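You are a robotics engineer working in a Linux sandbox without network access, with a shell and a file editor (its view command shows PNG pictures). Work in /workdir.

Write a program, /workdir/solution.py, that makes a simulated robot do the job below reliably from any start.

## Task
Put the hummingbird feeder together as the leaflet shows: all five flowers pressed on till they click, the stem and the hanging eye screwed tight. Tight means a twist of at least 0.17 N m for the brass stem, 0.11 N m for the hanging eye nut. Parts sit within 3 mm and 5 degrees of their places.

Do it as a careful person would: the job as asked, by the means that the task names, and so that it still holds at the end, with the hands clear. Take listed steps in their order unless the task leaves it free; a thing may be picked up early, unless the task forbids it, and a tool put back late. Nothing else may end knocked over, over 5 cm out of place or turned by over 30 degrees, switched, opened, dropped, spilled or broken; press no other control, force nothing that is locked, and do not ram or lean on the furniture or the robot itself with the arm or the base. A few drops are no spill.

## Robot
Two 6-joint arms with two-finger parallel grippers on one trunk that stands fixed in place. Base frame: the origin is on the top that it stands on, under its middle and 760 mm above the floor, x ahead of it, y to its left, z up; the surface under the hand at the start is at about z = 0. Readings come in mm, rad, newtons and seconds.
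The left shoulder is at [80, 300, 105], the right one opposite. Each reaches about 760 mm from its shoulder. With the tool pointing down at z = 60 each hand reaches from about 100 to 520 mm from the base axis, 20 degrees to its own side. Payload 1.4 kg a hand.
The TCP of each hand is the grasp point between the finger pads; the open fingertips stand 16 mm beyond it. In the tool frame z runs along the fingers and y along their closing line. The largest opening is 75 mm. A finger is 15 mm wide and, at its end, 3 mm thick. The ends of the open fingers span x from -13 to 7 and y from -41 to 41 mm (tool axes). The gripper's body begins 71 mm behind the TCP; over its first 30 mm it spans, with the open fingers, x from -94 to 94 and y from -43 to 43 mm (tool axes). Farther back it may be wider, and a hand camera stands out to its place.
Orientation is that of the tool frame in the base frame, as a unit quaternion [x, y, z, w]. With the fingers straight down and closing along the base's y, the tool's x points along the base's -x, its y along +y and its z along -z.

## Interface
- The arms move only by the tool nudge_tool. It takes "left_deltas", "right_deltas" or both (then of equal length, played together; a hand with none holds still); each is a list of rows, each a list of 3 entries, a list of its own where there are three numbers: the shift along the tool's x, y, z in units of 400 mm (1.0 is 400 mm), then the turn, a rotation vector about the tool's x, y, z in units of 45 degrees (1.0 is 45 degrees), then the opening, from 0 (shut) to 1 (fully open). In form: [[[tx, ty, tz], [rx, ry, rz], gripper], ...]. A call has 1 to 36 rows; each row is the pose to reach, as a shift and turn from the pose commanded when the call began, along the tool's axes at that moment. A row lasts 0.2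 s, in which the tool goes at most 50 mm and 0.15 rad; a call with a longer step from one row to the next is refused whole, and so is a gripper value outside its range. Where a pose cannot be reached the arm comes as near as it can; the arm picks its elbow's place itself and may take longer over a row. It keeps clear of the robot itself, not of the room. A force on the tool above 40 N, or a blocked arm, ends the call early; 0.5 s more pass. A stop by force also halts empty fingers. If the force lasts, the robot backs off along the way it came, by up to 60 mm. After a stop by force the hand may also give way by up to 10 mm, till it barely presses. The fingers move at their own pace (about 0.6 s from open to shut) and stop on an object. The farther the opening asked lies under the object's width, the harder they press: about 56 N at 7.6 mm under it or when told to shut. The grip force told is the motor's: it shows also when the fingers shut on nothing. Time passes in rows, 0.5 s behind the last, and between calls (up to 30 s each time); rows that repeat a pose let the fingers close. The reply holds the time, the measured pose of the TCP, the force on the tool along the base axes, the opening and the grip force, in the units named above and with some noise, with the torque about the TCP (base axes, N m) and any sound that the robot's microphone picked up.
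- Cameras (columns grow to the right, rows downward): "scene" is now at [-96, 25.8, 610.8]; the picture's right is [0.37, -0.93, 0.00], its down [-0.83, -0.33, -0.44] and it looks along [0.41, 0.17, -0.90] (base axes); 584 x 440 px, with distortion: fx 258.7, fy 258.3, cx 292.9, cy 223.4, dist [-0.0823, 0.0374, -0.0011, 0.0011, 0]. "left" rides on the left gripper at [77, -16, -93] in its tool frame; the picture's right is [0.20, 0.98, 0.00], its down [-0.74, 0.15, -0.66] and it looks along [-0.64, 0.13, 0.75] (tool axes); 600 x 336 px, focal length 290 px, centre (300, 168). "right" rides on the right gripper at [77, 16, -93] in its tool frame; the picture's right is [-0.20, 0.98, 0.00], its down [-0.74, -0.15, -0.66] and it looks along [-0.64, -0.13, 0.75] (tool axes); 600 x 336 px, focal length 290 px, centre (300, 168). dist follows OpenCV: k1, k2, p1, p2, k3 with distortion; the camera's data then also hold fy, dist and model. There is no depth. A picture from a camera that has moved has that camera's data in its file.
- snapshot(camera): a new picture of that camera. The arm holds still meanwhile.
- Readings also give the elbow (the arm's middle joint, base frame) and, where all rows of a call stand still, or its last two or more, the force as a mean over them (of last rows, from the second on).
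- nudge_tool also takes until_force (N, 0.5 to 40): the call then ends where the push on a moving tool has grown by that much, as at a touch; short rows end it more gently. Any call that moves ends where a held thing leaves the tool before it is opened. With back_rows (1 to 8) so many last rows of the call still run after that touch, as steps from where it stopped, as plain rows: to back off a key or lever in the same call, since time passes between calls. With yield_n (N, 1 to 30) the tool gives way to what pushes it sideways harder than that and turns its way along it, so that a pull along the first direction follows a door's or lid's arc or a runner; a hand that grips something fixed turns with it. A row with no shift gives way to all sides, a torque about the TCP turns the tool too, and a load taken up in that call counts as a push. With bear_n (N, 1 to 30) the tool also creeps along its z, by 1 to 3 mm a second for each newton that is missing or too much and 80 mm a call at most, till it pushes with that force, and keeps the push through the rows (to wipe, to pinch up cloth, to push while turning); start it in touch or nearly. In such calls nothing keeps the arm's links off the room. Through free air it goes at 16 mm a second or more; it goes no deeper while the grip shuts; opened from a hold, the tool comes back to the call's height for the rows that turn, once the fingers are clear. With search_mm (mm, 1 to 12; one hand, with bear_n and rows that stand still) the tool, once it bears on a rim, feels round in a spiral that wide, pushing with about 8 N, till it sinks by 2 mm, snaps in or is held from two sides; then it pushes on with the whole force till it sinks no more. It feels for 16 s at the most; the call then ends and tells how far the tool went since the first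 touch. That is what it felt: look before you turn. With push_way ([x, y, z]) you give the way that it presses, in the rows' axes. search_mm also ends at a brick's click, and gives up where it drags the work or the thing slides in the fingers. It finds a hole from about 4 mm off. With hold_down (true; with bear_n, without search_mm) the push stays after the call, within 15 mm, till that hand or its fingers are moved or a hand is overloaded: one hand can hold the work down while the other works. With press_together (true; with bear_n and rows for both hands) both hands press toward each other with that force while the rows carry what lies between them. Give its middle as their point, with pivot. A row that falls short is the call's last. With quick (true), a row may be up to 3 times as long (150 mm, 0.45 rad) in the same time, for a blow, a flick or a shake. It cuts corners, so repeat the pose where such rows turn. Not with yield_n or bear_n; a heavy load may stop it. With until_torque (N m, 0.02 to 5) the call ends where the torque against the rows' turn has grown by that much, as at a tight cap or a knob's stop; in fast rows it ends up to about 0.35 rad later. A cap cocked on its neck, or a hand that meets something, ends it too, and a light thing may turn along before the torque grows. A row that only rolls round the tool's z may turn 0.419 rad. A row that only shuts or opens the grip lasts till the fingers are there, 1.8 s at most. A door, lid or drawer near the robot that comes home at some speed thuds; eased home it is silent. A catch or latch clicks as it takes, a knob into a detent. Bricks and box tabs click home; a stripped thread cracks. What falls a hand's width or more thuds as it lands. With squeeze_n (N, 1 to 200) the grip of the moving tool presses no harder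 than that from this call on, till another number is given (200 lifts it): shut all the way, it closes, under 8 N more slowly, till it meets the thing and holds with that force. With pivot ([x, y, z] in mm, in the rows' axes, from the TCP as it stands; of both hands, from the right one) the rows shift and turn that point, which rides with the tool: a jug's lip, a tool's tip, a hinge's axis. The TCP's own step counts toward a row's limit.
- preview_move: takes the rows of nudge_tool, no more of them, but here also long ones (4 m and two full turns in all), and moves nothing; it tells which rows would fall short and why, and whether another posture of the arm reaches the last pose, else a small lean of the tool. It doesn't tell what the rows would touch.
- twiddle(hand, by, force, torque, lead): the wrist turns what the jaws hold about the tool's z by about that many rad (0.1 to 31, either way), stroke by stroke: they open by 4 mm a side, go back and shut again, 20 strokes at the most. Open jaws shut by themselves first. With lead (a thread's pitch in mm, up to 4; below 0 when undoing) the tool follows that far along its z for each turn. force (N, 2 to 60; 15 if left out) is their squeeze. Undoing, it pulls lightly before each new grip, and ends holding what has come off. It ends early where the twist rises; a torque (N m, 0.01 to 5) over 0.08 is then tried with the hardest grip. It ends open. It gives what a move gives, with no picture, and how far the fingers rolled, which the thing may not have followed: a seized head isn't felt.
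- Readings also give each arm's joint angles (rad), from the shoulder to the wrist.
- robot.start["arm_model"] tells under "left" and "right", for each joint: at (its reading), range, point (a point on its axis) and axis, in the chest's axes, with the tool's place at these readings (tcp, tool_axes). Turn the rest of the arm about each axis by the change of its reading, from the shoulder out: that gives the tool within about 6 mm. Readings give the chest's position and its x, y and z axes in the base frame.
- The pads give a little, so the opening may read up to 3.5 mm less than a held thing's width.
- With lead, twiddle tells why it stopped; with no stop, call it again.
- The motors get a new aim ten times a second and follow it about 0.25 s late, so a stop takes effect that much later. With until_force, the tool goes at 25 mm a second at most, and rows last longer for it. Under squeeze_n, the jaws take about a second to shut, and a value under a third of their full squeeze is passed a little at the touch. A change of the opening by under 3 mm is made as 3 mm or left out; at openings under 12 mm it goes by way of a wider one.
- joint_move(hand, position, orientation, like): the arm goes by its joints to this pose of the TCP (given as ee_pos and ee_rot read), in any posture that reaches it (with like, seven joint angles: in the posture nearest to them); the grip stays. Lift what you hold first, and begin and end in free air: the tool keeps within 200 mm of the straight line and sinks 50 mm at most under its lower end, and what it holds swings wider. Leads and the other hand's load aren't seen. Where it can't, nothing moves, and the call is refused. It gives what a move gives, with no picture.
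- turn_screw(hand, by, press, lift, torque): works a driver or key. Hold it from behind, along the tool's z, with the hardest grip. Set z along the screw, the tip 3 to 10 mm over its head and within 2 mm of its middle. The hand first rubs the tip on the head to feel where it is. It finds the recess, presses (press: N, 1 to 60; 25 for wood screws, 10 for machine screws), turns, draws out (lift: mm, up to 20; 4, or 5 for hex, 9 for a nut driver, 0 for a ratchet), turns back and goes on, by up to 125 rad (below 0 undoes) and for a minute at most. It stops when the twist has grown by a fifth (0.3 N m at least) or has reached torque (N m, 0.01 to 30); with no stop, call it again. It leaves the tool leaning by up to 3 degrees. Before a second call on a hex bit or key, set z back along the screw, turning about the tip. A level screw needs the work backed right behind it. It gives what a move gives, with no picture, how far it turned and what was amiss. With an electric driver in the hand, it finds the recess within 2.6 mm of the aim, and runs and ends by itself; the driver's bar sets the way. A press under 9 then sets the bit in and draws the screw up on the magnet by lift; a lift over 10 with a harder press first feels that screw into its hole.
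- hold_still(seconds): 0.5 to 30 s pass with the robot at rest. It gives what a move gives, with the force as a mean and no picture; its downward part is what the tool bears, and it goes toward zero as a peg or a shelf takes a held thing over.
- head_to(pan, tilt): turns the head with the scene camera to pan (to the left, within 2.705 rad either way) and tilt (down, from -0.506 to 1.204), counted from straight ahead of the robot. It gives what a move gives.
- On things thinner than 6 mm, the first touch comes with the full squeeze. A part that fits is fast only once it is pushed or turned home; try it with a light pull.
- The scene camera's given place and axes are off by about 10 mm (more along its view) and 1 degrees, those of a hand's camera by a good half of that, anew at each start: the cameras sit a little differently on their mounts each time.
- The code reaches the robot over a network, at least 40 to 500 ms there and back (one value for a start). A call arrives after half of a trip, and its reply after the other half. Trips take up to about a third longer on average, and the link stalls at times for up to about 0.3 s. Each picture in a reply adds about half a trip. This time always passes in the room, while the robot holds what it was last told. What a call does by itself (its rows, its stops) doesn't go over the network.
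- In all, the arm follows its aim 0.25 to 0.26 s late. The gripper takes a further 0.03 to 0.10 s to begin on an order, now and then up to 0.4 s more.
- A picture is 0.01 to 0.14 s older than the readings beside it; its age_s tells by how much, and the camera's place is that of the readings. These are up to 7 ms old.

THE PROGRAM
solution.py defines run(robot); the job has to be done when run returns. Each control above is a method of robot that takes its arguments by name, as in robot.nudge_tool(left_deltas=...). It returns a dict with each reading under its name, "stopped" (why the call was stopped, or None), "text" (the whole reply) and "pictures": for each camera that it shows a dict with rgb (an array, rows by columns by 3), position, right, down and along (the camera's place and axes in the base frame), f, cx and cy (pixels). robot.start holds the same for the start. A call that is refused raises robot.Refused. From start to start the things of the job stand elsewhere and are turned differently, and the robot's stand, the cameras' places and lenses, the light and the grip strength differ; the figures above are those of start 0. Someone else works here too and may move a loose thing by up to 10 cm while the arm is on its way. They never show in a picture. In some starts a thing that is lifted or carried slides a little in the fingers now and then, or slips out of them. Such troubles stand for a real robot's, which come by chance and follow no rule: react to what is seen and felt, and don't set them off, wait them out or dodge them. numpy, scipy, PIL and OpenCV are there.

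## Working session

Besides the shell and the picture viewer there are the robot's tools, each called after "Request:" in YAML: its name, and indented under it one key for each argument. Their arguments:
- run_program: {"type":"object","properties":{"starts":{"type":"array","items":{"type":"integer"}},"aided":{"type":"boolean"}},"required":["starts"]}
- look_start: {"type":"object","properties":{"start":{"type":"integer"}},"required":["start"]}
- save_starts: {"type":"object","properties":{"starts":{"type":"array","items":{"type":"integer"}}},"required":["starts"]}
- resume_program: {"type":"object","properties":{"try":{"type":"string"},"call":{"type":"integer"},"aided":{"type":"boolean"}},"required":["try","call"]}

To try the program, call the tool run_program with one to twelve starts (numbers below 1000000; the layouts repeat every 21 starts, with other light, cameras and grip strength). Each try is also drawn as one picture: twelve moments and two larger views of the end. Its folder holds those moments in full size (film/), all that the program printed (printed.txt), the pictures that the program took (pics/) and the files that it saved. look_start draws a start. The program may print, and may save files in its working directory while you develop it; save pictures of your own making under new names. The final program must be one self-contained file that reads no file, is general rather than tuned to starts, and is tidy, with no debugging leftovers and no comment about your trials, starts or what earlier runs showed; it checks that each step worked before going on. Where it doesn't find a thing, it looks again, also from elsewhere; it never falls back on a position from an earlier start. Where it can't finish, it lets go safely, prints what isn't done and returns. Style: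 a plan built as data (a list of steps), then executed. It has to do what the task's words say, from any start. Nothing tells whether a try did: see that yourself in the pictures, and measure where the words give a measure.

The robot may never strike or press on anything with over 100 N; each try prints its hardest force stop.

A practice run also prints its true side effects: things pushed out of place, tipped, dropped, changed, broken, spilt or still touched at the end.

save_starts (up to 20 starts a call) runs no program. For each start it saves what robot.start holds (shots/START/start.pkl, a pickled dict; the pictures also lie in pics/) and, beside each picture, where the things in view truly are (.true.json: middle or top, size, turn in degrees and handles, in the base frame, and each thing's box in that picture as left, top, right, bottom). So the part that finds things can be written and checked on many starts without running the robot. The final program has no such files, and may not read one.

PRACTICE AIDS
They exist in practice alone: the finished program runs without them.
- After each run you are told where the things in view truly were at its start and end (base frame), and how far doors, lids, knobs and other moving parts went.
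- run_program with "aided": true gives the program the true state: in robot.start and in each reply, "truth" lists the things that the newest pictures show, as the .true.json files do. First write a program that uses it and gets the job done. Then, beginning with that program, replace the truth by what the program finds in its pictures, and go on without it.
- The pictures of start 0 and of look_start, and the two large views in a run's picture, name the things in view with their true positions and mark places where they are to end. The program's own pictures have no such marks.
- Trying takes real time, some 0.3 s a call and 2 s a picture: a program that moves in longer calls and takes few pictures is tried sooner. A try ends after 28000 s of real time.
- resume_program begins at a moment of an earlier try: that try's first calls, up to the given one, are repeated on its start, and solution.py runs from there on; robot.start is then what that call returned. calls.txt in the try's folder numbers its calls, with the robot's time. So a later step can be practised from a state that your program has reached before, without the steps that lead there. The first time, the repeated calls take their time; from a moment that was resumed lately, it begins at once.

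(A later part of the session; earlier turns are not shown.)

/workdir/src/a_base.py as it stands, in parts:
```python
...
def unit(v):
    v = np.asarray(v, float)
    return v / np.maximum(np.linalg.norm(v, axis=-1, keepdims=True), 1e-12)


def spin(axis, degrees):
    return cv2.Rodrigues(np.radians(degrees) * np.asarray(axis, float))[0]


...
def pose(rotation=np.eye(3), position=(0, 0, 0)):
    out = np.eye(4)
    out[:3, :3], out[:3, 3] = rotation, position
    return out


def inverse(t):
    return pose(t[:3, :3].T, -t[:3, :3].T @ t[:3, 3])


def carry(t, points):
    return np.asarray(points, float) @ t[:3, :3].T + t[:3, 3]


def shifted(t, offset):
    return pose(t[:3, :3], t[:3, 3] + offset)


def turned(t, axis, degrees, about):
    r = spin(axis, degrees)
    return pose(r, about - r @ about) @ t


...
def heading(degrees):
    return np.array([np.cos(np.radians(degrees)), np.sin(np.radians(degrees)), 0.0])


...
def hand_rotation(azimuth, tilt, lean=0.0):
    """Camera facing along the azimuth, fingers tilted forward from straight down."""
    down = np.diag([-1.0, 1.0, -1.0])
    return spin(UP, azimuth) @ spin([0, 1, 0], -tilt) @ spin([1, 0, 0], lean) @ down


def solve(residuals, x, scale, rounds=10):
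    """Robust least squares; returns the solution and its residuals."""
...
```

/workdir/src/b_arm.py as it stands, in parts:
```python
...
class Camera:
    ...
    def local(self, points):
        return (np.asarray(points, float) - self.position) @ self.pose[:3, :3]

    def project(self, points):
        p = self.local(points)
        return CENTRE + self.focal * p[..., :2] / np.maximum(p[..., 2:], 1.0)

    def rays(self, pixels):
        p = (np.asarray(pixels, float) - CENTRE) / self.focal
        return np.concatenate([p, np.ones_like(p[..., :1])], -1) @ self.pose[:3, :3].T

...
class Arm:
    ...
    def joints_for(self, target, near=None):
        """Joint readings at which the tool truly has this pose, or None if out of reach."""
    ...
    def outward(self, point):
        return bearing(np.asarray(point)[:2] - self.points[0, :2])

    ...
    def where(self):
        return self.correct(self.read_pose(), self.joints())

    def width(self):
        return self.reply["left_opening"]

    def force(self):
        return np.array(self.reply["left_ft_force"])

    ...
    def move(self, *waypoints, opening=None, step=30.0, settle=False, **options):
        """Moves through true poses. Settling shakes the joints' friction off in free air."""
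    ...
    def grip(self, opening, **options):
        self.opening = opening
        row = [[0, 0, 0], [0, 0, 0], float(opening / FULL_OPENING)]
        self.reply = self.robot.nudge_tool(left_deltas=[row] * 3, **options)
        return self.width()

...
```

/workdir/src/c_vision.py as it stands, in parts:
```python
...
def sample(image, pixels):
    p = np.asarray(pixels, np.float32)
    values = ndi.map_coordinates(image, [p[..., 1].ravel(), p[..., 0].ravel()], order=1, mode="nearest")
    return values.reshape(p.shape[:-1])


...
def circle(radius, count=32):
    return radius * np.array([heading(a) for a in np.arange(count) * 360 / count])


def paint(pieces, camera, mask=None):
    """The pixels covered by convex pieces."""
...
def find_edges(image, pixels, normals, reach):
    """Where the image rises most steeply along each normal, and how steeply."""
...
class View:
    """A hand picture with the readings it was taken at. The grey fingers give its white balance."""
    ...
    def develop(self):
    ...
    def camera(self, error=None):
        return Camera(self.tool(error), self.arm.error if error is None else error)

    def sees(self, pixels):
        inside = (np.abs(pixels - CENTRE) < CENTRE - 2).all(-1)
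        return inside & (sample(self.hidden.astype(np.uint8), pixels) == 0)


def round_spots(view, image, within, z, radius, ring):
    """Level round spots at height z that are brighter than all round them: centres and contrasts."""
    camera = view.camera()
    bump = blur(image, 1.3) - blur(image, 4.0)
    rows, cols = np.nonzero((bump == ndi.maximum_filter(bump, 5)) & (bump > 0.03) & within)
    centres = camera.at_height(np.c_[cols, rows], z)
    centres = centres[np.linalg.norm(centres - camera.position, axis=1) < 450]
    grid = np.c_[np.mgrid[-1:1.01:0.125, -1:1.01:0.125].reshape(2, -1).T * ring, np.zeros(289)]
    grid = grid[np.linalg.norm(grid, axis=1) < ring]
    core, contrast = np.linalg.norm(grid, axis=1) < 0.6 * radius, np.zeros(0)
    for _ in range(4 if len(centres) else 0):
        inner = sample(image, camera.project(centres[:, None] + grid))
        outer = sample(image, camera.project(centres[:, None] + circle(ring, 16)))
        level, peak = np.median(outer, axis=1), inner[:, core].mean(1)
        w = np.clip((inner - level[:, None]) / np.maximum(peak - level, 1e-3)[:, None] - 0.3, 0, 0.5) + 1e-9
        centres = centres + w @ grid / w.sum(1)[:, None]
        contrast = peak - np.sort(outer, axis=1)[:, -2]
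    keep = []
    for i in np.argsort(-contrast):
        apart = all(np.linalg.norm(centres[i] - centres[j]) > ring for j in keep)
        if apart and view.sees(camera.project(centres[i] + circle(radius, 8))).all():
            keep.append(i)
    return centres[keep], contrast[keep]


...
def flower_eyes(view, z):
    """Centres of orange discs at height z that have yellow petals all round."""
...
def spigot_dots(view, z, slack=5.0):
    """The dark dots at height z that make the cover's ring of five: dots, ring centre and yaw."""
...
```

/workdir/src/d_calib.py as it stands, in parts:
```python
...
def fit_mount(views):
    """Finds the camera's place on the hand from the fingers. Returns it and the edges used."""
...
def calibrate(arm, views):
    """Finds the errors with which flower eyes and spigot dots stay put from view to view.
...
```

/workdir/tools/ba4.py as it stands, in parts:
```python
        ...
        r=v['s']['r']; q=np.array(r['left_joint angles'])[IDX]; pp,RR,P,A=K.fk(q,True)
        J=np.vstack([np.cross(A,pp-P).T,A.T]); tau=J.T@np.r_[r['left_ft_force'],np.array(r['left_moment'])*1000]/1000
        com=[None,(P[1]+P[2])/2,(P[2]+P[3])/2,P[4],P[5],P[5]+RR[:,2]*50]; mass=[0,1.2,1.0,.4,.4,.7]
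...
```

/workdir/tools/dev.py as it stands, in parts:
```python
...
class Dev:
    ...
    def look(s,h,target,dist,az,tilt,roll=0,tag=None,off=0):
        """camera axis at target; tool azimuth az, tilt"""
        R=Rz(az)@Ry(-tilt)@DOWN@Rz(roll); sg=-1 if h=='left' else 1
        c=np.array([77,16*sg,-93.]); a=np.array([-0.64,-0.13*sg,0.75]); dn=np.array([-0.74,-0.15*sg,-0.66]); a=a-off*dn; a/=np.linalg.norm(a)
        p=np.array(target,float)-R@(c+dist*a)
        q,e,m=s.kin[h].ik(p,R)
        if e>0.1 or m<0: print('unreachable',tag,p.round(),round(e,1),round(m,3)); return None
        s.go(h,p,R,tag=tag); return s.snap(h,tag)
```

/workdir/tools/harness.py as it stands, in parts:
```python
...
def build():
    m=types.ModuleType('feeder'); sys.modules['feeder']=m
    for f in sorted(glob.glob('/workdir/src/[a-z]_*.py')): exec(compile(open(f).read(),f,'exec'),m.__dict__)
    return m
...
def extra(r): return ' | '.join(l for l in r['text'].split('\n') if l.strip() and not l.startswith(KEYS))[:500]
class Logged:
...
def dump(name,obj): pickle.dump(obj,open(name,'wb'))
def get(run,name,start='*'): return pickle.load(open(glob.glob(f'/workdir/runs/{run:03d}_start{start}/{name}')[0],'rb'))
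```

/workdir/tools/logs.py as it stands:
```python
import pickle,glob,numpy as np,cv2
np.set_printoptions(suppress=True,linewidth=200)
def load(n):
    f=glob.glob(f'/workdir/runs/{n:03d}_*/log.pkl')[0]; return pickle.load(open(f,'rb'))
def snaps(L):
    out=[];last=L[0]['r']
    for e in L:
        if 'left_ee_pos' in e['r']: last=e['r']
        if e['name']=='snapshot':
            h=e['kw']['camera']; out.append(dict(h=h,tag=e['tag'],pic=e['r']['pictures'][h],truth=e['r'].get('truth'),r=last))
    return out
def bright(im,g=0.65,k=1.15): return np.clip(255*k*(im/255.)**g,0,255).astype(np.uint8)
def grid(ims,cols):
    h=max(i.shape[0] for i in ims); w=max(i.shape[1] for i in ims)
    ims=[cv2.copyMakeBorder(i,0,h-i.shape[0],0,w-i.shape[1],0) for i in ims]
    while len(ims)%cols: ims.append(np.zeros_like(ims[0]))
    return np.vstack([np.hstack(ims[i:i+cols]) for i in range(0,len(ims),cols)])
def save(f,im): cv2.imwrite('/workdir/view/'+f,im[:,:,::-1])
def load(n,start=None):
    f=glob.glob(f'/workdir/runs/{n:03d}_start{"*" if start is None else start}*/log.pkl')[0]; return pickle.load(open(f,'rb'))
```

View /workdir/view/a.png

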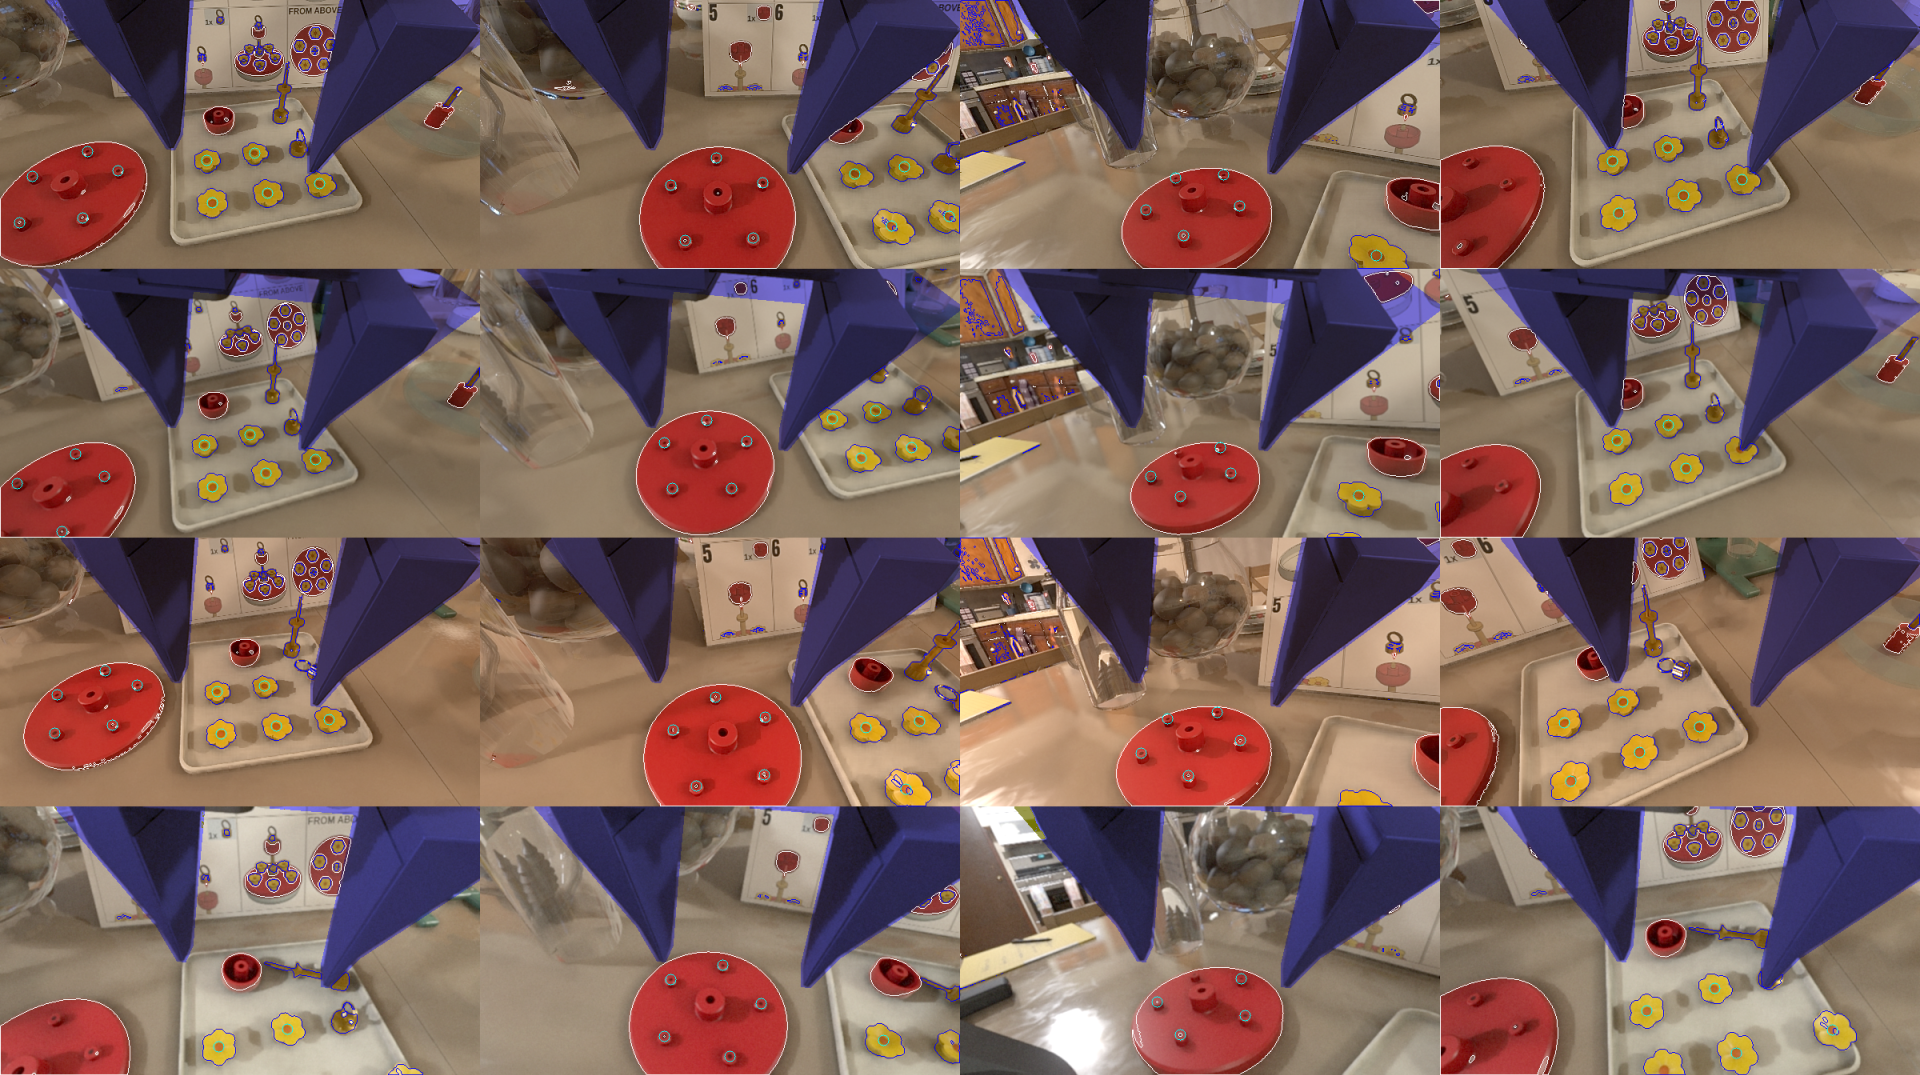

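```bash
cd /workdir; cat > /tmp/v.py <<'E'
import sys; sys.path.insert(0,'/workdir/tools')
from harness import *
from logs import bright,grid,save
F=build(); globals().update({k:v for k,v in F.__dict__.items() if not k.startswith('__')})
arm,views,truth=get(12,'views.pkl',11); calibrate(arm,views)
v=views[0]; print(round_spots(v,v.ratio['red'],ndi.binary_fill_holes(v.mask['yellow']),18.5,4.4,7.5))
for st in (7,12):
    arm,views,truth=get(12,'views.pkl',st); calibrate(arm,views)
    P=[np.r_[flower_eyes(v,18.5),spigot_dots(v,20.5)[0]] for v in views]; A=np.concatenate(P)
    for v,p in zip(views,P):
        r=np.array([x-A[np.linalg.norm(A-x,axis=1)<5].mean(0) for x in p]); 
        print(v.q, ' | '.join(f"{'ed'[int(x[2]>19)]}{a:5.1f},{b:4.1f}" for x,(a,b,c) in zip(p,r)))
E
python /tmp/v.py
```

```text
(array([[203.33, 268.91,  18.5 ],
       [211.42, 201.05,  18.5 ],
       [291.02, 201.05,  18.5 ],
       [276.06, 165.13,  18.5 ],
       [283.07, 184.23,  18.5 ],
       [215.6 , 144.51,  18.5 ],
       [272.64, 156.67,  18.5 ],
       [398.6 , 390.85,  18.5 ],
       [285.97, 191.23,  18.5 ],
       [214.03, 132.12,  18.5 ],
       [226.77, 129.35,  18.5 ],
       [211.5 , 269.13,  18.5 ],
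       [220.33, 199.96,  18.5 ],
       [207.07, 260.75,  18.5 ],
       [207.92, 194.42,  18.5 ],
       [207.38, 276.12,  18.5 ],
       [215.87, 208.47,  18.5 ]]), array([ 0.58,  0.56,  0.1 ,  0.03,  0.02,  0.02,  0.01,  0.01, -0.01, -0.02, -0.06, -0.32, -0.32, -0.4 , -0.48, -0.51, -0.53], dtype=float32))
[ 0.36 -0.29  1.92  1.42  1.57  0.01] e  0.0,-0.2 | e -0.1,-0.2 | e -0.2,-0.0 | e  0.2,-0.3 | e  0.1,-0.3 | d  0.0, 0.1 | d -0.1, 0.0 | d -0.7,-0.5 | d -0.3,-0.4 | d  0.0,-0.0
[-0.31 -0.21  1.86  1.4   1.57 -0.05] e  0.1, 0.1 | e  0.2, 0.0 | e -0.2, 0.3 | d  0.3, 0.4 | d  0.5, 0.4 | d  0.6, 0.4 | d  0.8, 0.5 | d  0.3, 0.6
[-0.41 -0.    1.73  1.35  1.51 -0.72] e -0.1, 0.0 | e -0.2, 0.1 | e -0.3, 0.3 | e -0.2, 0.5 | d  0.1, 0.4 | d -0.4, 0.0 | d -0.4,-0.1 | d -0.1, 0.2 | d -0.0, 0.3
[-0.42  0.14  1.63  1.38  1.57  0.68] d  0.3,-0.7 | d  0.5,-0.6 | d -0.0,-0.4 | d -0.3,-0.2 | d -0.0,-0.3
[ 0.07 -0.38  2.15  1.09  2.    0.46] e -0.7,-0.3 | d  0.7, 0.4 | d  0.5, 0.2 | d  0.3,-0.2 | d  0.7,-0.2 | d  0.8, 0.3
[ 0.61 -0.54  2.14  1.25  1.71  1.01] e  0.2,-0.1 | e  0.1,-0.2 | e -0.1, 0.1 | e -0.0,-0.3 | e  0.3,-0.1
[ 0.45 -0.08  1.87  1.36  1.57  0.02] e -0.1, 0.2 | e -0.2, 0.0 | e -0.3, 0.0 | e  0.2, 0.2 | e  0.1,-0.1
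[-0.41 -0.53  2.17  1.49  1.02 -0.92] e -0.1,-0.4 | e  0.1,-0.5 | e -0.2,-0.0 | e  0.4,-0.5 | e  0.1,-0.1 | d -0.9,-0.3 | d -1.2, 0.1 | d -2.0,-0.1
[ 0.59 -0.58  2.21  1.21  1.66 -0.7 ] e  0.3,-0.0 | e  0.4,-0.0 | e  0.3,-0.1 | e  0.4,-0.2 | e  0.3,-0.2
[ 1.07 -0.65  2.26  1.3   2.01  0.31] e -0.1, 0.3 | e -0.0, 0.4 | e -0.1, 0.6 | e -0.3, 0.5 | e -0.2, 0.4
[ 0.36 -0.28  1.92  1.42  1.57  0.01] e -0.2,-1.1 | e -0.4,-1.0 | e -0.5,-1.0 | e -0.2,-1.2 | e -0.2,-1.3 | d -0.2,-0.7 | d -0.1,-0.8 | d -0.3,-1.2 | d -0.2,-1.0
[-0.31 -0.22  1.87  1.4   1.56 -0.05] e -0.1, 0.3 | e -0.4, 0.5 | e -0.2, 0.2 | d -0.0, 0.4 | d  0.0, 0.7 | d -0.1, 0.3 | d -0.0, 0.5 | d -0.1, 0.5
[-0.45 -0.14  1.86  1.36  1.51 -0.72] e  0.2, 0.1 | e  0.1, 0.4 | e  0.2,-0.1 | e -0.0, 0.0 | d  0.3, 0.4 | d  0.3, 0.2 | d  0.3, 0.4 | d  0.2, 0.0 | d  0.2, 0.4
[-0.45 -0.    1.78  1.36  1.57  0.68] d -0.0,-0.2 | d -0.1,-0.7 | d  0.1,-0.4 | d  0.0,-0.4
[ 0.14 -0.5   2.22  1.2   2.03  0.58] e -0.5,-0.2 | d -0.0, 0.2 | d -0.1, 0.3 | d -0.0, 0.7 | d -0.0, 0.3
[ 0.61 -0.58  2.16  1.27  1.71  1.02] e -0.1,-0.5 | e  0.2,-0.5 | e  0.3,-0.4 | e  0.2,-0.5 | e  0.5,-0.2
[ 0.44 -0.13  1.9   1.37  1.57  0.02] e -0.4,-0.3 | e -0.3,-0.2 | e -0.3,-0.3 | e -0.2,-0.3
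[ 0.6  -0.62  2.23  1.24  1.67 -0.68] e  0.1, 0.7 | e  0.1, 0.8 | e  0.2, 0.8 | e  0.2, 0.8 | e  0.3, 0.8
[ 1.13 -0.68  2.27  1.35  2.02  0.38] e  0.1, 0.7 | e  0.2, 0.6 | e  0.3, 0.7 | e  0.3, 0.9 | e  0.4, 0.8
```

```bash
cd /workdir; cat > /tmp/v.py <<'E'
import sys; sys.path.insert(0,'/workdir/tools')
from harness import *
from logs import bright,grid,save
F=build(); globals().update({k:v for k,v in F.__dict__.items() if not k.startswith('__')})
for st in (11,):
    arm,views,truth=get(12,'views.pkl',st); 
    for k in range(2):
      if k: calibrate(arm,views)
      else: arm.error=fit_mount(views)[0]
      print(arm.error)
      for v in views: v.develop(); print(v.q,flower_eyes(v,18.5)[:,:2].round().tolist(),spigot_dots(v,20.5,7)[1:],len(spigot_dots(v,20.5,7)[0]))
E
python /tmp/v.py
```

```text
[ 0.    0.    0.    0.    0.    0.    6.47  1.67  5.18  0.26  0.21 -0.07  0.54]
[ 0.36 -0.28  1.92  1.42  1.57  0.01] [[227.0, 263.0], [235.0, 194.0]] (None, None) 0
[-0.31 -0.22  1.87  1.41  1.57 -0.05] [] (array([225.22, 444.93,  20.5 ]), np.float64(-75.88658374038248)) 4
[-0.7  -0.29  1.97  1.4   1.51 -0.72] [[216.0, 288.0]] (array([219.87, 451.45,  20.5 ]), np.float64(-148.8929012756115)) 5
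[-0.71 -0.15  1.92  1.38  1.57  0.68] [] (array([217.8 , 450.03,  20.5 ]), np.float64(-3.7387868248474274)) 5
[ 0.05 -0.61  2.26  1.34  2.05  0.75] [] (array([226.76, 440.12,  20.5 ]), np.float64(141.75325568357658)) 4
[ 0.69 -0.71  2.21  1.37  1.73  1.07] [[174.0, 188.0], [239.0, 188.0], [173.0, 250.0], [228.0, 258.0]] (None, None) 0
[ 0.47 -0.27  2.02  1.4   1.57  0.03] [[231.0, 192.0], [170.0, 193.0], [223.0, 261.0], [169.0, 104.0]] (None, None) 0
[ 0.69 -0.77  2.27  1.34  1.68 -0.63] [[225.0, 255.0], [171.0, 249.0], [234.0, 183.0], [171.0, 186.0]] (None, None) 0
[-0.43 -1.54  5.08 -0.46  0.17 -9.71  5.95  1.96  3.43  0.33  0.42 -0.17  4.47]
[ 0.36 -0.28  1.92  1.42  1.57  0.01] [[203.0, 269.0], [211.0, 201.0]] (None, None) 0
[-0.31 -0.22  1.87  1.41  1.57 -0.05] [] (array([202.24, 434.05,  20.5 ]), np.float64(-76.00939862001924)) 4
[-0.7  -0.29  1.97  1.4   1.51 -0.72] [[203.0, 269.0]] (array([202.18, 434.25,  20.5 ]), np.float64(139.96828818107625)) 5
[-0.71 -0.15  1.92  1.38  1.57  0.68] [] (array([202.25, 434.  ,  20.5 ]), np.float64(140.0227935095997)) 5
[ 0.05 -0.61  2.26  1.34  2.05  0.75] [] (array([202.14, 434.16,  20.5 ]), np.float64(139.8367906986112)) 4
[ 0.69 -0.71  2.21  1.37  1.73  1.07] [[151.0, 201.0], [211.0, 201.0], [151.0, 262.0], [203.0, 269.0]] (None, None) 0
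[ 0.47 -0.27  2.02  1.4   1.57  0.03] [[211.0, 201.0], [151.0, 201.0], [203.0, 269.0], [150.0, 111.0]] (None, None) 0
[ 0.69 -0.77  2.27  1.34  1.68 -0.63] [[202.0, 271.0], [151.0, 264.0], [210.0, 204.0], [151.0, 203.0]] (None, None) 0
```

```bash
cd /workdir; cat > /tmp/v.py <<'E'
import sys; sys.path.insert(0,'/workdir/tools')
from harness import *
from logs import bright,grid,save,load,snaps
F=build(); globals().update({k:v for k,v in F.__dict__.items() if not k.startswith('__')})
arm,views,truth=get(12,'views.pkl',7); calibrate(arm,views)
old=[]
for s in snaps(load(5))+snaps(load(6))+snaps(load(7,7)):
    if s['h']!='left': continue
    p=s['pic']; arm.reply=s['r']
    axes=np.array([p["right"],p["down"],p["along"]]).T
    v=View(arm,p['rgb'],pose(Rotation.from_matrix(axes).as_matrix(),p['position'])@inverse(CAMERA_MOUNT)); v.tag=s['tag']; old.append(v)
E=np.concatenate([flower_eyes(v,18.5) for v in views]); print(E[:5]); print(spigot_dots(views[2],20.5)[1:])
dump('/tmp/old7.pkl',(arm,views,old))
T=np.array([[268,262],[268,201],[268,140],[328,262],[328,201]]); 
off=np.median([e[:2]-T[np.linalg.norm(T-e[:2],axis=1).argmin()] for e in E],axis=0); print(off)
ims=[]
for name,xy,h in (('stem',(400,142),110),('nut',(330,140),55),('cup',(400,237),45),('flower',(268,201),30),('post',(344,-86),80),('cover',(321,417),40)):
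    X=np.r_[xy+off,0]; c=[]
    for v in old+views:
        cam=v.camera(); d=X+UP*h/2-cam.position; u=cam.project(np.array([X,X+UP*h*.9,X+UP*h*.45]))
        if v.sees(u).all() and cam.local(X)[2]>0: c.append((np.linalg.norm(d)/np.linalg.norm(unit(d)[:2])**2,v))
    c.sort(key=lambda a:a[0]); row=[]
    for _,v in c[:2]:
        cam=v.camera(); side=unit(np.cross(X-cam.position,UP)); s=400/(h+15)
        yy,xx=np.mgrid[:400,:300]; P=X+((xx-150)/s)[...,None]*side+((400-yy)/s-12)[...,None]*UP
        u=cam.project(P).astype(np.float32); im=bright(cv2.remap(v.rgb,u[...,0],u[...,1],cv2.INTER_CUBIC))
        for z in range(0,h+1,10 if h>50 else 5): cv2.line(im,(0,int(400-(z+12)*s)),(30,int(400-(z+12)*s)),(0,255,255)); cv2.putText(im,str(z),(32,int(404-(z+12)*s)),0,.4,(0,255,255))
        for x in range(-30,31,5): cv2.line(im,(int(150+x*s),390),(int(150+x*s),400),(0,255,255))
        cv2.putText(im,'%.0f deg'%np.degrees(np.arcsin(-unit(X+UP*h/2-cam.position)[2])),(200,15),0,.5,(255,255,255)); ims.append(im)
save('a.png',grid(ims,6))
E
python /tmp/v.py
```

```text
[[267.87 266.95  18.5 ]
 [268.13 205.9   18.5 ]
 [268.37 144.84  18.5 ]
 [327.7  267.23  18.5 ]
 [328.02 206.24  18.5 ]]
(array([320.07, 422.15,  20.5 ]), np.float64(-6.451226551579285))
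[-0.05  5.3 ]
```

View /workdir/view/a.png

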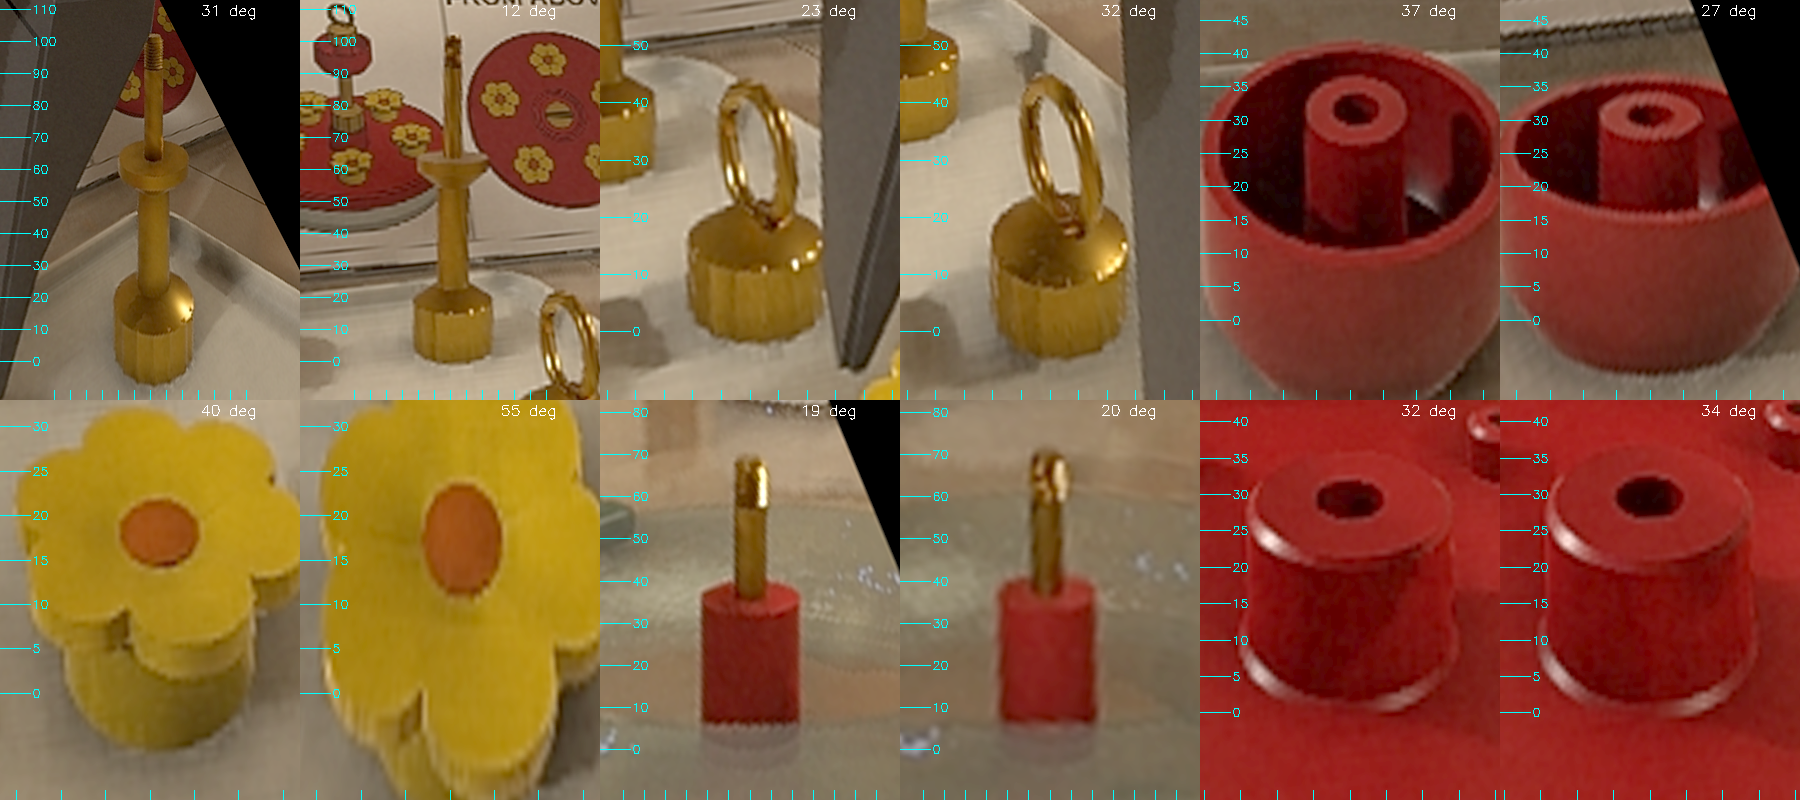

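```bash
cd /workdir/src; cat > e_shapes.py <<'E'
# ---------------------------------------------------------------- shapes

def lathe(*rings):
    """A convex turned piece from (height, radius) pairs."""
    return np.concatenate([circle(r, 72 if r > 40 else 24) + h * UP for h, r in rings])


def hoop(height, radius, wire):
    """An upright ring in the plane y = 0, as short convex pieces."""
    ball = np.r_[circle(wire, 8), circle(wire, 8)[:, [0, 2, 1]], circle(wire, 8)[:, [2, 0, 1]]]
    nodes = circle(radius, 12)[:, [0, 2, 1]] + height * UP
    return [np.r_[ball + a, ball + b] for a, b in zip(nodes, np.roll(nodes, 1, 0))]


def outline(view, camera, pieces):
    """Visible points on the outline of convex pieces, their pixels and inward normals."""
    body = paint(pieces, camera).astype(np.float32)
    points, normals = [], []
    for piece in pieces:
        pixels = camera.project(piece)
        hull = cv2.convexHull(pixels.astype(np.float32), returnPoints=False)[:, 0]
        hull = np.r_[hull, hull[0]]
        sides = np.diff(pixels[hull], axis=0)
        length = np.r_[0, np.cumsum(np.linalg.norm(sides, axis=1))]
        at = np.arange(0.5, length[-1], max(2.0, length[-1] / 120))
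        points.append(np.stack([np.interp(at, length, piece[hull, i]) for i in range(3)], 1))
        normals.append(unit(sides[np.searchsorted(length, at) - 1, ::-1]) * [-1, 1])
    points, normals = np.concatenate(points), np.concatenate(normals)
    pixels = camera.project(points)
    keep = (sample(body, pixels - 1.8 * normals) < 0.2) & view.sees(pixels - normals) & view.sees(pixels + normals)
    return points[keep], pixels[keep], normals[keep]


def fit_shape(views, shape, guess, spread, reaches=(6, 3, 2), pivot=None):
    """Moves a shape till its outline lies on the colour edges of the views.

    The spread tells how far it may be off along and about the base axes (0: not at all).
    Returns the pose, the share of the outline that has an edge and the outline's length.
    """
    spread = np.array(spread, float)
    free = np.nonzero(spread)[0]
    pivot = guess[:3, 3] if pivot is None else pivot
    cameras = [view.camera() for view in views]

    def change(x):
        full = np.zeros(6)
        full[free] = x
        return shifted(turned(np.eye(4), full[3:], 1, pivot), full[:3])

    x, total = np.zeros(len(free)), 0
    for reach in reaches:
        now, found, total = change(x), [], 0
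        for view, camera in zip(views, cameras):
            for colour, pieces in shape.items():
                points, pixels, normals = outline(view, camera, [carry(now @ guess, p) for p in pieces])
                if len(points):
                    edges, rise = find_edges(view.excess[colour], pixels, normals, reach)
                    good = rise > max(2.5, 0.2 * np.percentile(rise, 75))
                    good &= sample(view.ratio[colour], edges + 1.5 * normals) > 0.3
                    found.append((camera, carry(inverse(now), points[good]), edges[good], normals[good]))
                    total += len(points)
        if sum(len(f[1]) for f in found) < 8:
            return guess, 0.0, total

        def residuals(x):
            t = change(x)
            misses = [((c.project(carry(t, p)) - e) * n).sum(1) for c, p, e, n in found]
            return np.concatenate(misses + [1.5 * x / spread[free]])

        x, r = solve(residuals, x, 0.25 * reach + 0.1, 5)
    return change(x) @ guess, (np.abs(r[:-len(x)]) < 1.0).sum() / total, total


E
cd ..; cat > /tmp/v.py <<'E'
import sys; sys.path.insert(0,'/workdir/tools')
from harness import *
from logs import bright,grid,save,load,snaps
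F=build(); globals().update({k:v for k,v in F.__dict__.items() if not k.startswith('__')})
arm,views,old=pickle.load(open('/tmp/old7.pkl','rb')); off=np.array([0,5.3])
M={
'stem':((400,142),4,[12.4,13.5,19.5,5.5,4.7,52,56,58,11,2.7,98],lambda d:{'yellow':[lathe((0,d[0]),(d[1],d[0]),(d[2],d[3])),lathe((d[2],d[4]),(d[5],d[4])),lathe((d[5],d[4]),(d[6],d[8]),(d[7],d[8])),lathe((d[7],d[9]),(d[10],d[9]))]}),
'nut':((330,140),4,[12,12,16,3,28,11,2],lambda d:{'yellow':[lathe((0,d[0]),(d[1],d[0]),(d[2],d[3]))]+hoop(d[4],d[5],d[6])}),
'cup':((400,237),4,[17,4,21,10,22.3,25,22.5],lambda d:{'red':[lathe((0,d[0]),(d[1],d[2]),(d[3],d[4]),(d[5],d[6])),lathe((0,7.5),(27.5,7.5))]}),
'post':((344,-86),0,[11.5,36.5,3.7,69],lambda d:{'red':[lathe((3,d[0]),(d[1],d[0]))],'yellow':[lathe((d[1]+2,d[2]),(d[3],d[2]))]}),
'cover':((321,417),0,[79,7,77,10],lambda d:{'red':[lathe((0,d[0]),(d[1],d[0]),(d[3],d[2])),lathe((10,14.3),(30,14.3))]}),
'flower':((268,201),4,[10,9.5,6.5,13,16.5],lambda d:{'yellow':[lathe((0,d[0]),(13,d[0]))]+[lathe((d[3],d[2]),(d[4],d[2]))+d[1]*heading(60*k) for k in range(6)]}),
}
ims=[]
for name,(xy,z,d,mk) in M.items():
    d=np.array(d,float); d0=d.copy(); X=np.r_[xy+off,z]
    V=[v for v in old+views if v.sees(v.camera().project(np.array([X,X+UP*15]))).all() and 0<v.camera().local(X)[2] and np.linalg.norm(v.camera().position-X)<(420 if name=='post' else 260)]
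    V.sort(key=lambda v:np.linalg.norm(v.camera().position-X)); V=V[:14]
    yaw=0
    if name in('nut','flower'): yaw=max(range(0,180 if name=='nut' else 60,10),key=lambda y:fit_shape(V[:4],mk(d),pose(spin(UP,y),X),[2,2,0,0,0,0])[1])
    T=[pose(spin(UP,yaw),X)]*len(V)
    for it in range(4):
        Fs=[fit_shape([v],mk(d),t,[1,1,0,0,0,3*(name in('nut','flower'))],(4,2)) for v,t in zip(V,T)]; T=[f[0] for f in Fs]
        A=[];B=[]
        for v,t in zip(V,T):
            c=v.camera()
            for col in mk(d):
                pcs=[carry(t,p) for p in mk(d)[col]]; pts,px,n=outline(v,c,pcs)
                if not len(pts): continue
                e,rise=find_edges(v.excess[col],px,n,2.5); ok=rise>4
                def dist(dd):
                    H=[cv2.convexHull(c.project(carry(t,p)).astype(np.float32)) for p in mk(dd)[col]]
                    return np.array([max(cv2.pointPolygonTest(h,(float(a),float(b)),True) for h in H) for a,b in e[ok]])
                r=dist(d); B.append(r); A.append(np.stack([(dist(d+0.2*u)-r)/0.2 for u in np.eye(len(d))],1))
        A=np.concatenate(A);B=np.concatenate(B); w=1/(1+(B/0.5)**2)
        d=d-np.linalg.solve(A.T@(A*w[:,None])+0.5*np.eye(len(d)),A.T@(w*B)+0.5*(d-d0))
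    print(name,len(V),yaw,d,'support',np.array([f[1] for f in Fs]),'sd',np.std([t[:2,3] for t in T],0),np.mean([t[:2,3] for t in T],0)-X[:2])
    for v,t in list(zip(V,T))[:2]:
        c=v.camera(); u=c.project(X+UP*(45 if name=='stem' else 20)); s=2 if name in('stem','cover') else 3.5
        A=np.array([[-s,0,150+s*u[0]],[0,-s,200+s*u[1]]]); im=cv2.warpAffine(bright(v.rgb),A,(300,400),flags=cv2.INTER_CUBIC)
        for col,pcs in mk(d).items():
            for p in outline(v,c,[carry(t,p) for p in pcs])[1]: cv2.circle(im,tuple(np.rint(A@np.r_[p,1]).astype(int)),1,(0,255,255),-1)
        ims.append(im)
save('a.png',grid(ims,6))
E
time python /tmp/v.py
```

```text
stem 3 0 [12.39 14.58 19.59  5.56  4.74 51.58 55.3  59.48 10.86  2.82 97.55] support [0.95 0.86 1.  ] sd [0.23 0.16] [ 0.59 -1.61]
nut 7 0 [11.73 12.28 16.    3.   26.96 10.9   1.91] support [0.95 0.9  0.95 0.98 0.96 0.91 0.97] sd [0.54 0.95] [ 0.27 -0.63]
cup 3 0 [17.3   5.87 21.58  9.02 22.44 24.45 22.84] support [0.88 0.97 1.  ] sd [0.46 0.18] [-1.07 -0.63]
post 2 0 [11.51 36.69  3.7  69.  ] support [0.38 1.  ] sd [0.73 1.93] [ 0.44 -2.4 ]
cover 12 0 [79.14  8.08 76.26 11.53] support [0.59 0.71 0.83 0.68 0.67 0.95 0.64 1.   0.8  0.76 1.   0.74] sd [0.4  0.45] [-0.22  0.29]
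flower 14 0 [10.27  9.95  6.7  14.   16.64] support [0.87 0.97 0.99 1.   0.97 0.99 1.   1.   1.   0.95 0.93 0.97 0.99 0.94] sd [0.71 0.76] [-0.09 -0.56]
real	0m4.379s
user	0m4.159s
sys	0m0.401s
```

View /workdir/view/a.png

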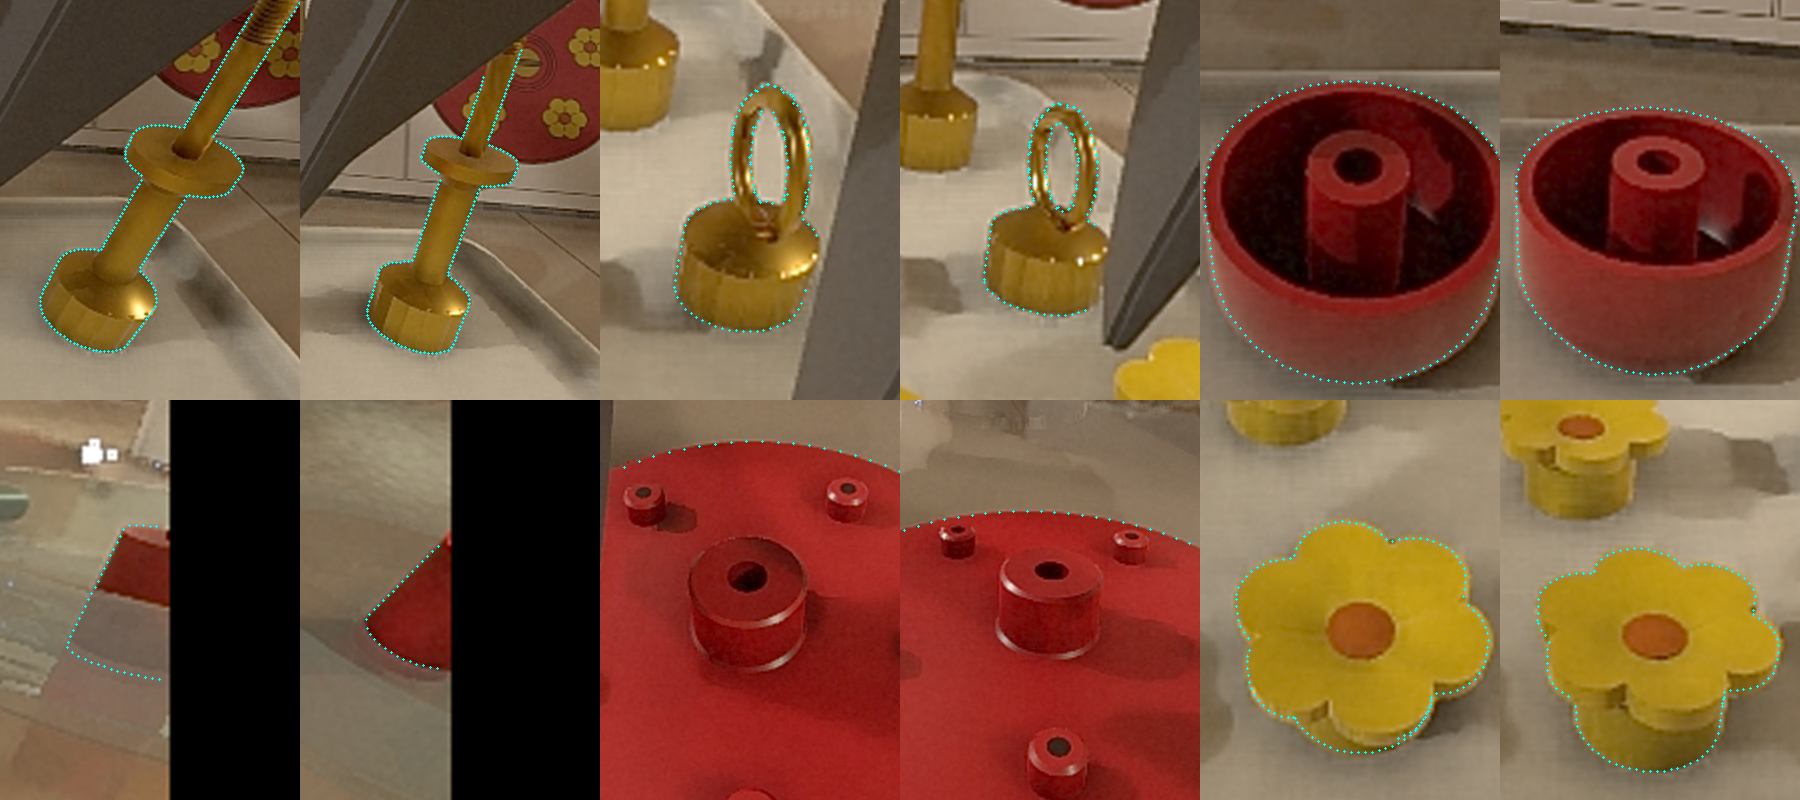

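```bash
cd /workdir; cat >> src/e_shapes.py <<'E'
SHAPES = {
    "basin": {"red": [lathe((3, 11.5), (36.7, 11.5))], "yellow": [lathe((38, 3.7), (69, 3.7))]},
    "cover": {"red": [lathe((0, 79.1), (8.1, 79.1), (11.5, 76.3)), lathe((11, 14.3), (30, 14.3))]},
    "flower": {"yellow": [lathe((0, 10.3), (14, 10.3))]
               + [lathe((14, 6.7), (16.6, 6.7)) + p for p in circle(9.95, 6)]},
    "stem": {"yellow": [lathe((0, 12.4), (14.6, 12.4), (19.6, 5.6)), lathe((19, 4.75), (52, 4.75)),
                        lathe((51.6, 4.75), (55.3, 10.9), (59.5, 10.9)), lathe((59, 2.8), (97.6, 2.8))]},
    "cup": {"red": [lathe((0, 17.3), (5.9, 21.6), (9, 22.4), (24.5, 22.8)), lathe((20, 7.5), (27.5, 7.5))]},
    "nut": {"yellow": [lathe((0, 11.75), (12.3, 11.75), (16, 3))] + hoop(27, 10.9, 1.9)},
}


E
cat > tools/exp.py <<'E'
import sys; sys.path.insert(0,'/workdir/tools')
from harness import *
from logs import bright,grid,save
F=build(); globals().update({k:v for k,v in F.__dict__.items() if not k.startswith('__')})
class X:
    def __init__(s,robot):
        s.R=Logged(robot); s.arm=Arm(s.R); s.views=[]; s.true={}; s.note(robot.start); s.d={}
    @staticmethod
    def resume(robot,run,name,start='*'):
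        s=get(run,name+'.ck',start); n=s.R.n; s.R=Logged(robot); s.R.n=n; s.arm.robot=s.R; s.views=[]; return s
    def ck(s,name):
        v,s.views=s.views,[]; dump(name+'.ck',s); s.views=v; print('ck',name,s.R.n)
    def note(s,r):
        for t in r.get('truth') or []:
            k=t['name'].split()[-1]
            if k=='port': s.true.setdefault('flowers',{})[tuple(t['centre'])]=t
            else: s.true[k]=t
    def aim(s,target,dist,az,tilt,lean=0,px=(300,95)):
        r=hand_rotation(az,tilt,lean); c=Camera(pose(r),s.arm.error)
        return pose(r,np.array(target)-c.position-dist*unit(c.rays(np.array(px,float))))
    def look(s,tag=''):
        v=s.arm.look(); v.tag=tag; v.truth=s.R.last.get('truth'); v.n=s.R.n; s.views.append(v); s.note(s.R.last); return v
    def shot(s,T,tag=''):
        if s.arm.joints_for(T) is None: print('unreachable',tag,T[:3,3]); return
        s.arm.move(T,settle=True); return s.look(tag)
    def calib(s):
        arm=s.arm; arm.move(pose(hand_rotation(0,8),[330,290,150]))
        v=s.shot(pose(hand_rotation(-20,5),[220,240,160])); P=flower_eyes(v,18.5); tray=np.median(P[P[:,0]<450],0)
        v=s.shot(pose(hand_rotation(15,5),[240,360,160])); cov=spigot_dots(v,20.5,7)[1]
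        for tg,L in ((cov,((190,-40,5,0),(170,40,0,0),(180,0,25,15))),(tray,((260,50,15,-10),(235,0,0,0),(250,-50,10,15),(270,-20,20,20)))):
            for dist,daz,tilt,lean in L: s.shot(s.aim(tg,dist,arm.outward(tg)+daz,tilt,lean))
        print('calib',calibrate(arm,s.views),arm.error)
        s.d['cover']=pose(np.eye(3),spigot_dots(s.views[3],20.5)[1]*[1,1,0]); s.off=s.d['cover'][:3,3]-np.r_[s.true['cover']['centre'][:2],0]
    def grasp(s,point,az,tilt,bite):
        r=hand_rotation(az,tilt); return pose(r,point-r[:,2]*(TIP-bite))
    def tr(s,k):
        for t in s.views[-1].truth:
            if t['name'].endswith(k): print('   true',k,t['centre'],'yaw',t['yaw'],'tilt',t['tilt'],t['foot_top_z'])
    def st(s,tag,goal=None):
        w=s.arm.where(); r=s.arm.reply
        print(tag,'at',w[:3,3],'' if goal is None else f'miss {w[:3,3]-goal[:3,3]}','w',r['left_opening'],'g',r['left_grip_force'],'F',r['left_ft_force'],'M',r['left_moment'],r['stopped'] or '',extra(r))
    def save(s): dump('views.pkl',s.views); dump('log.pkl',s.R.log)
def overlay(v,items,zoom=None):
    im=bright(v.rgb).copy(); c=v.camera()
    for name,T in items:
        for col,pcs in SHAPES[name].items():
            for p in outline(v,c,[carry(T,p) for p in pcs])[1]: im[int(np.clip(round(p[1]),0,335)),int(np.clip(round(p[0]),0,599))]=(0,255,255)
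    im=im[::-1,::-1].copy(); cv2.putText(im,f"{getattr(v,'n','')} {getattr(v,'tag','')}",(5,20),0,.6,(255,255,255)); return im
def sheet(run,sel=slice(None),cols=3,start='*',scale=1):
    V=get(run,'views.pkl',start); V=V[sel] if isinstance(sel,slice) else [V[i] for i in sel]
    save('a.png',cv2.resize(grid([overlay(v,getattr(v,'items',[])) for v in V],cols),None,fx=scale,fy=scale,interpolation=cv2.INTER_AREA))
E
cat > solution.py <<'E'
import sys; sys.path.insert(0,'/workdir/tools')
from exp import *
def run(robot):
    x=X(robot)
    try: main(x)
    finally: x.save()
def main(x):
    arm=x.arm; x.calib(); x.ck('calib')
    B=pose(np.eye(3),np.r_[x.true['basin']['centre'][:2],0]+x.off); az=arm.outward(B[:3,3])
    G=x.grasp(B[:3,3]+27*UP,az,25,8)
    arm.move(pose(hand_rotation(-50,15),[200,80,150]))
    v=x.shot(shifted(G,-70*G[:3,2]+20*UP),'basin'); B,sup,n=fit_shape([v],SHAPES['basin'],B,[5,5,0,0,0,0],(12,6,3,2)); v.items=[('basin',B)]; print(B[:3,3]-x.off,sup,n)
    G=x.grasp(B[:3,3]+27*UP,az,25,8)
    arm.move(G,opening=45,step=15); x.st('at post',G); v=x.look('open'); v.items=[('basin',B)]
    arm.grip(0,squeeze_n=30); x.st('shut',G); H=inverse(arm.where())@B
    arm.move(shifted(G,15*UP),step=10); x.st('lift'); v=x.look('lifted'); v.items=[('basin',arm.where()@H)]; x.tr('basin')
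    W=np.array([195,-15,0.]); az=arm.outward(W); G=x.grasp(W+27*UP,az,25,8)
    arm.move(shifted(G,15*UP),step=20,settle=True); x.st('carried')
    arm.move(shifted(G,-2*UP),step=5); x.st('down',G); arm.grip(45)
    arm.move(shifted(G,-40*G[:3,2]+10*UP),settle=True); v=x.look('placed')
    B,sup,n=fit_shape([v],SHAPES['basin'],pose(np.eye(3),W),[5,5,0,0,0,0]); v.items=[('basin',B)]; print(B[:3,3]-x.off,sup,n); x.tr('basin'); x.d['basin']=B
    arm.move(pose(hand_rotation(-60,15),[190,40,150]),opening=75)
    C=x.d['cover']; az=arm.outward(C[:3,3]); G=x.grasp(C[:3,3]+22*UP,az,12,7)
    arm.move(pose(hand_rotation(0,12),[250,300,150]),shifted(G,60*UP),settle=True); v=x.look('cover')
    d,c,yaw=spigot_dots(v,20.5); print(c-x.off,len(d)); C=pose(spin(UP,yaw),c*[1,1,0]); v.items=[('cover',C)]
    G=x.grasp(C[:3,3]+22*UP,az,12,7); arm.move(G,opening=45,step=12); x.st('at hub',G)
    arm.grip(0,squeeze_n=40); x.st('shut',G); H=inverse(arm.where())@C
    arm.move(shifted(G,90*UP),step=15,settle=True); x.st('lift'); v=x.look('lifted'); v.items=[('cover',arm.where()@H)]; x.tr('cover')
    C2,sup,n=fit_shape([v],SHAPES['cover'],arm.where()@H,[3,3,3,3,3,0]); print('in hand',(C2@inverse(arm.where()@H))[:3,:3][:,2],C2[:3,3]-(arm.where()@H)[:3,3],sup,n)
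    az=arm.outward(B[:3,3]); G=x.grasp(B[:3,3]+22*UP,az,12,7)
    arm.move(x.grasp(np.array([190,300,122.]),0,12,7),x.grasp(np.array([170,130,122.]),-55,12,7),shifted(G,78*UP),step=20,settle=True); x.st('over'); v=x.look('over'); v.items=[('cover',arm.where()@H),('basin',B)]; x.tr('cover')
    x.d['G']=G; x.d['H']=H; x.ck('cover_over')
    for z in (66,58,50,42,34,28,22,16):
        g=shifted(G,z*UP); arm.move(g,step=4); x.st(f'z{z}',g)
    v=x.look('down'); x.tr('cover'); x.tr('basin')
    arm.grip(45); arm.move(shifted(G,90*UP),settle=True); v=x.look('released'); x.tr('cover'); x.tr('basin'); x.ck('cover_on')
E
```

```text
(no output)
```

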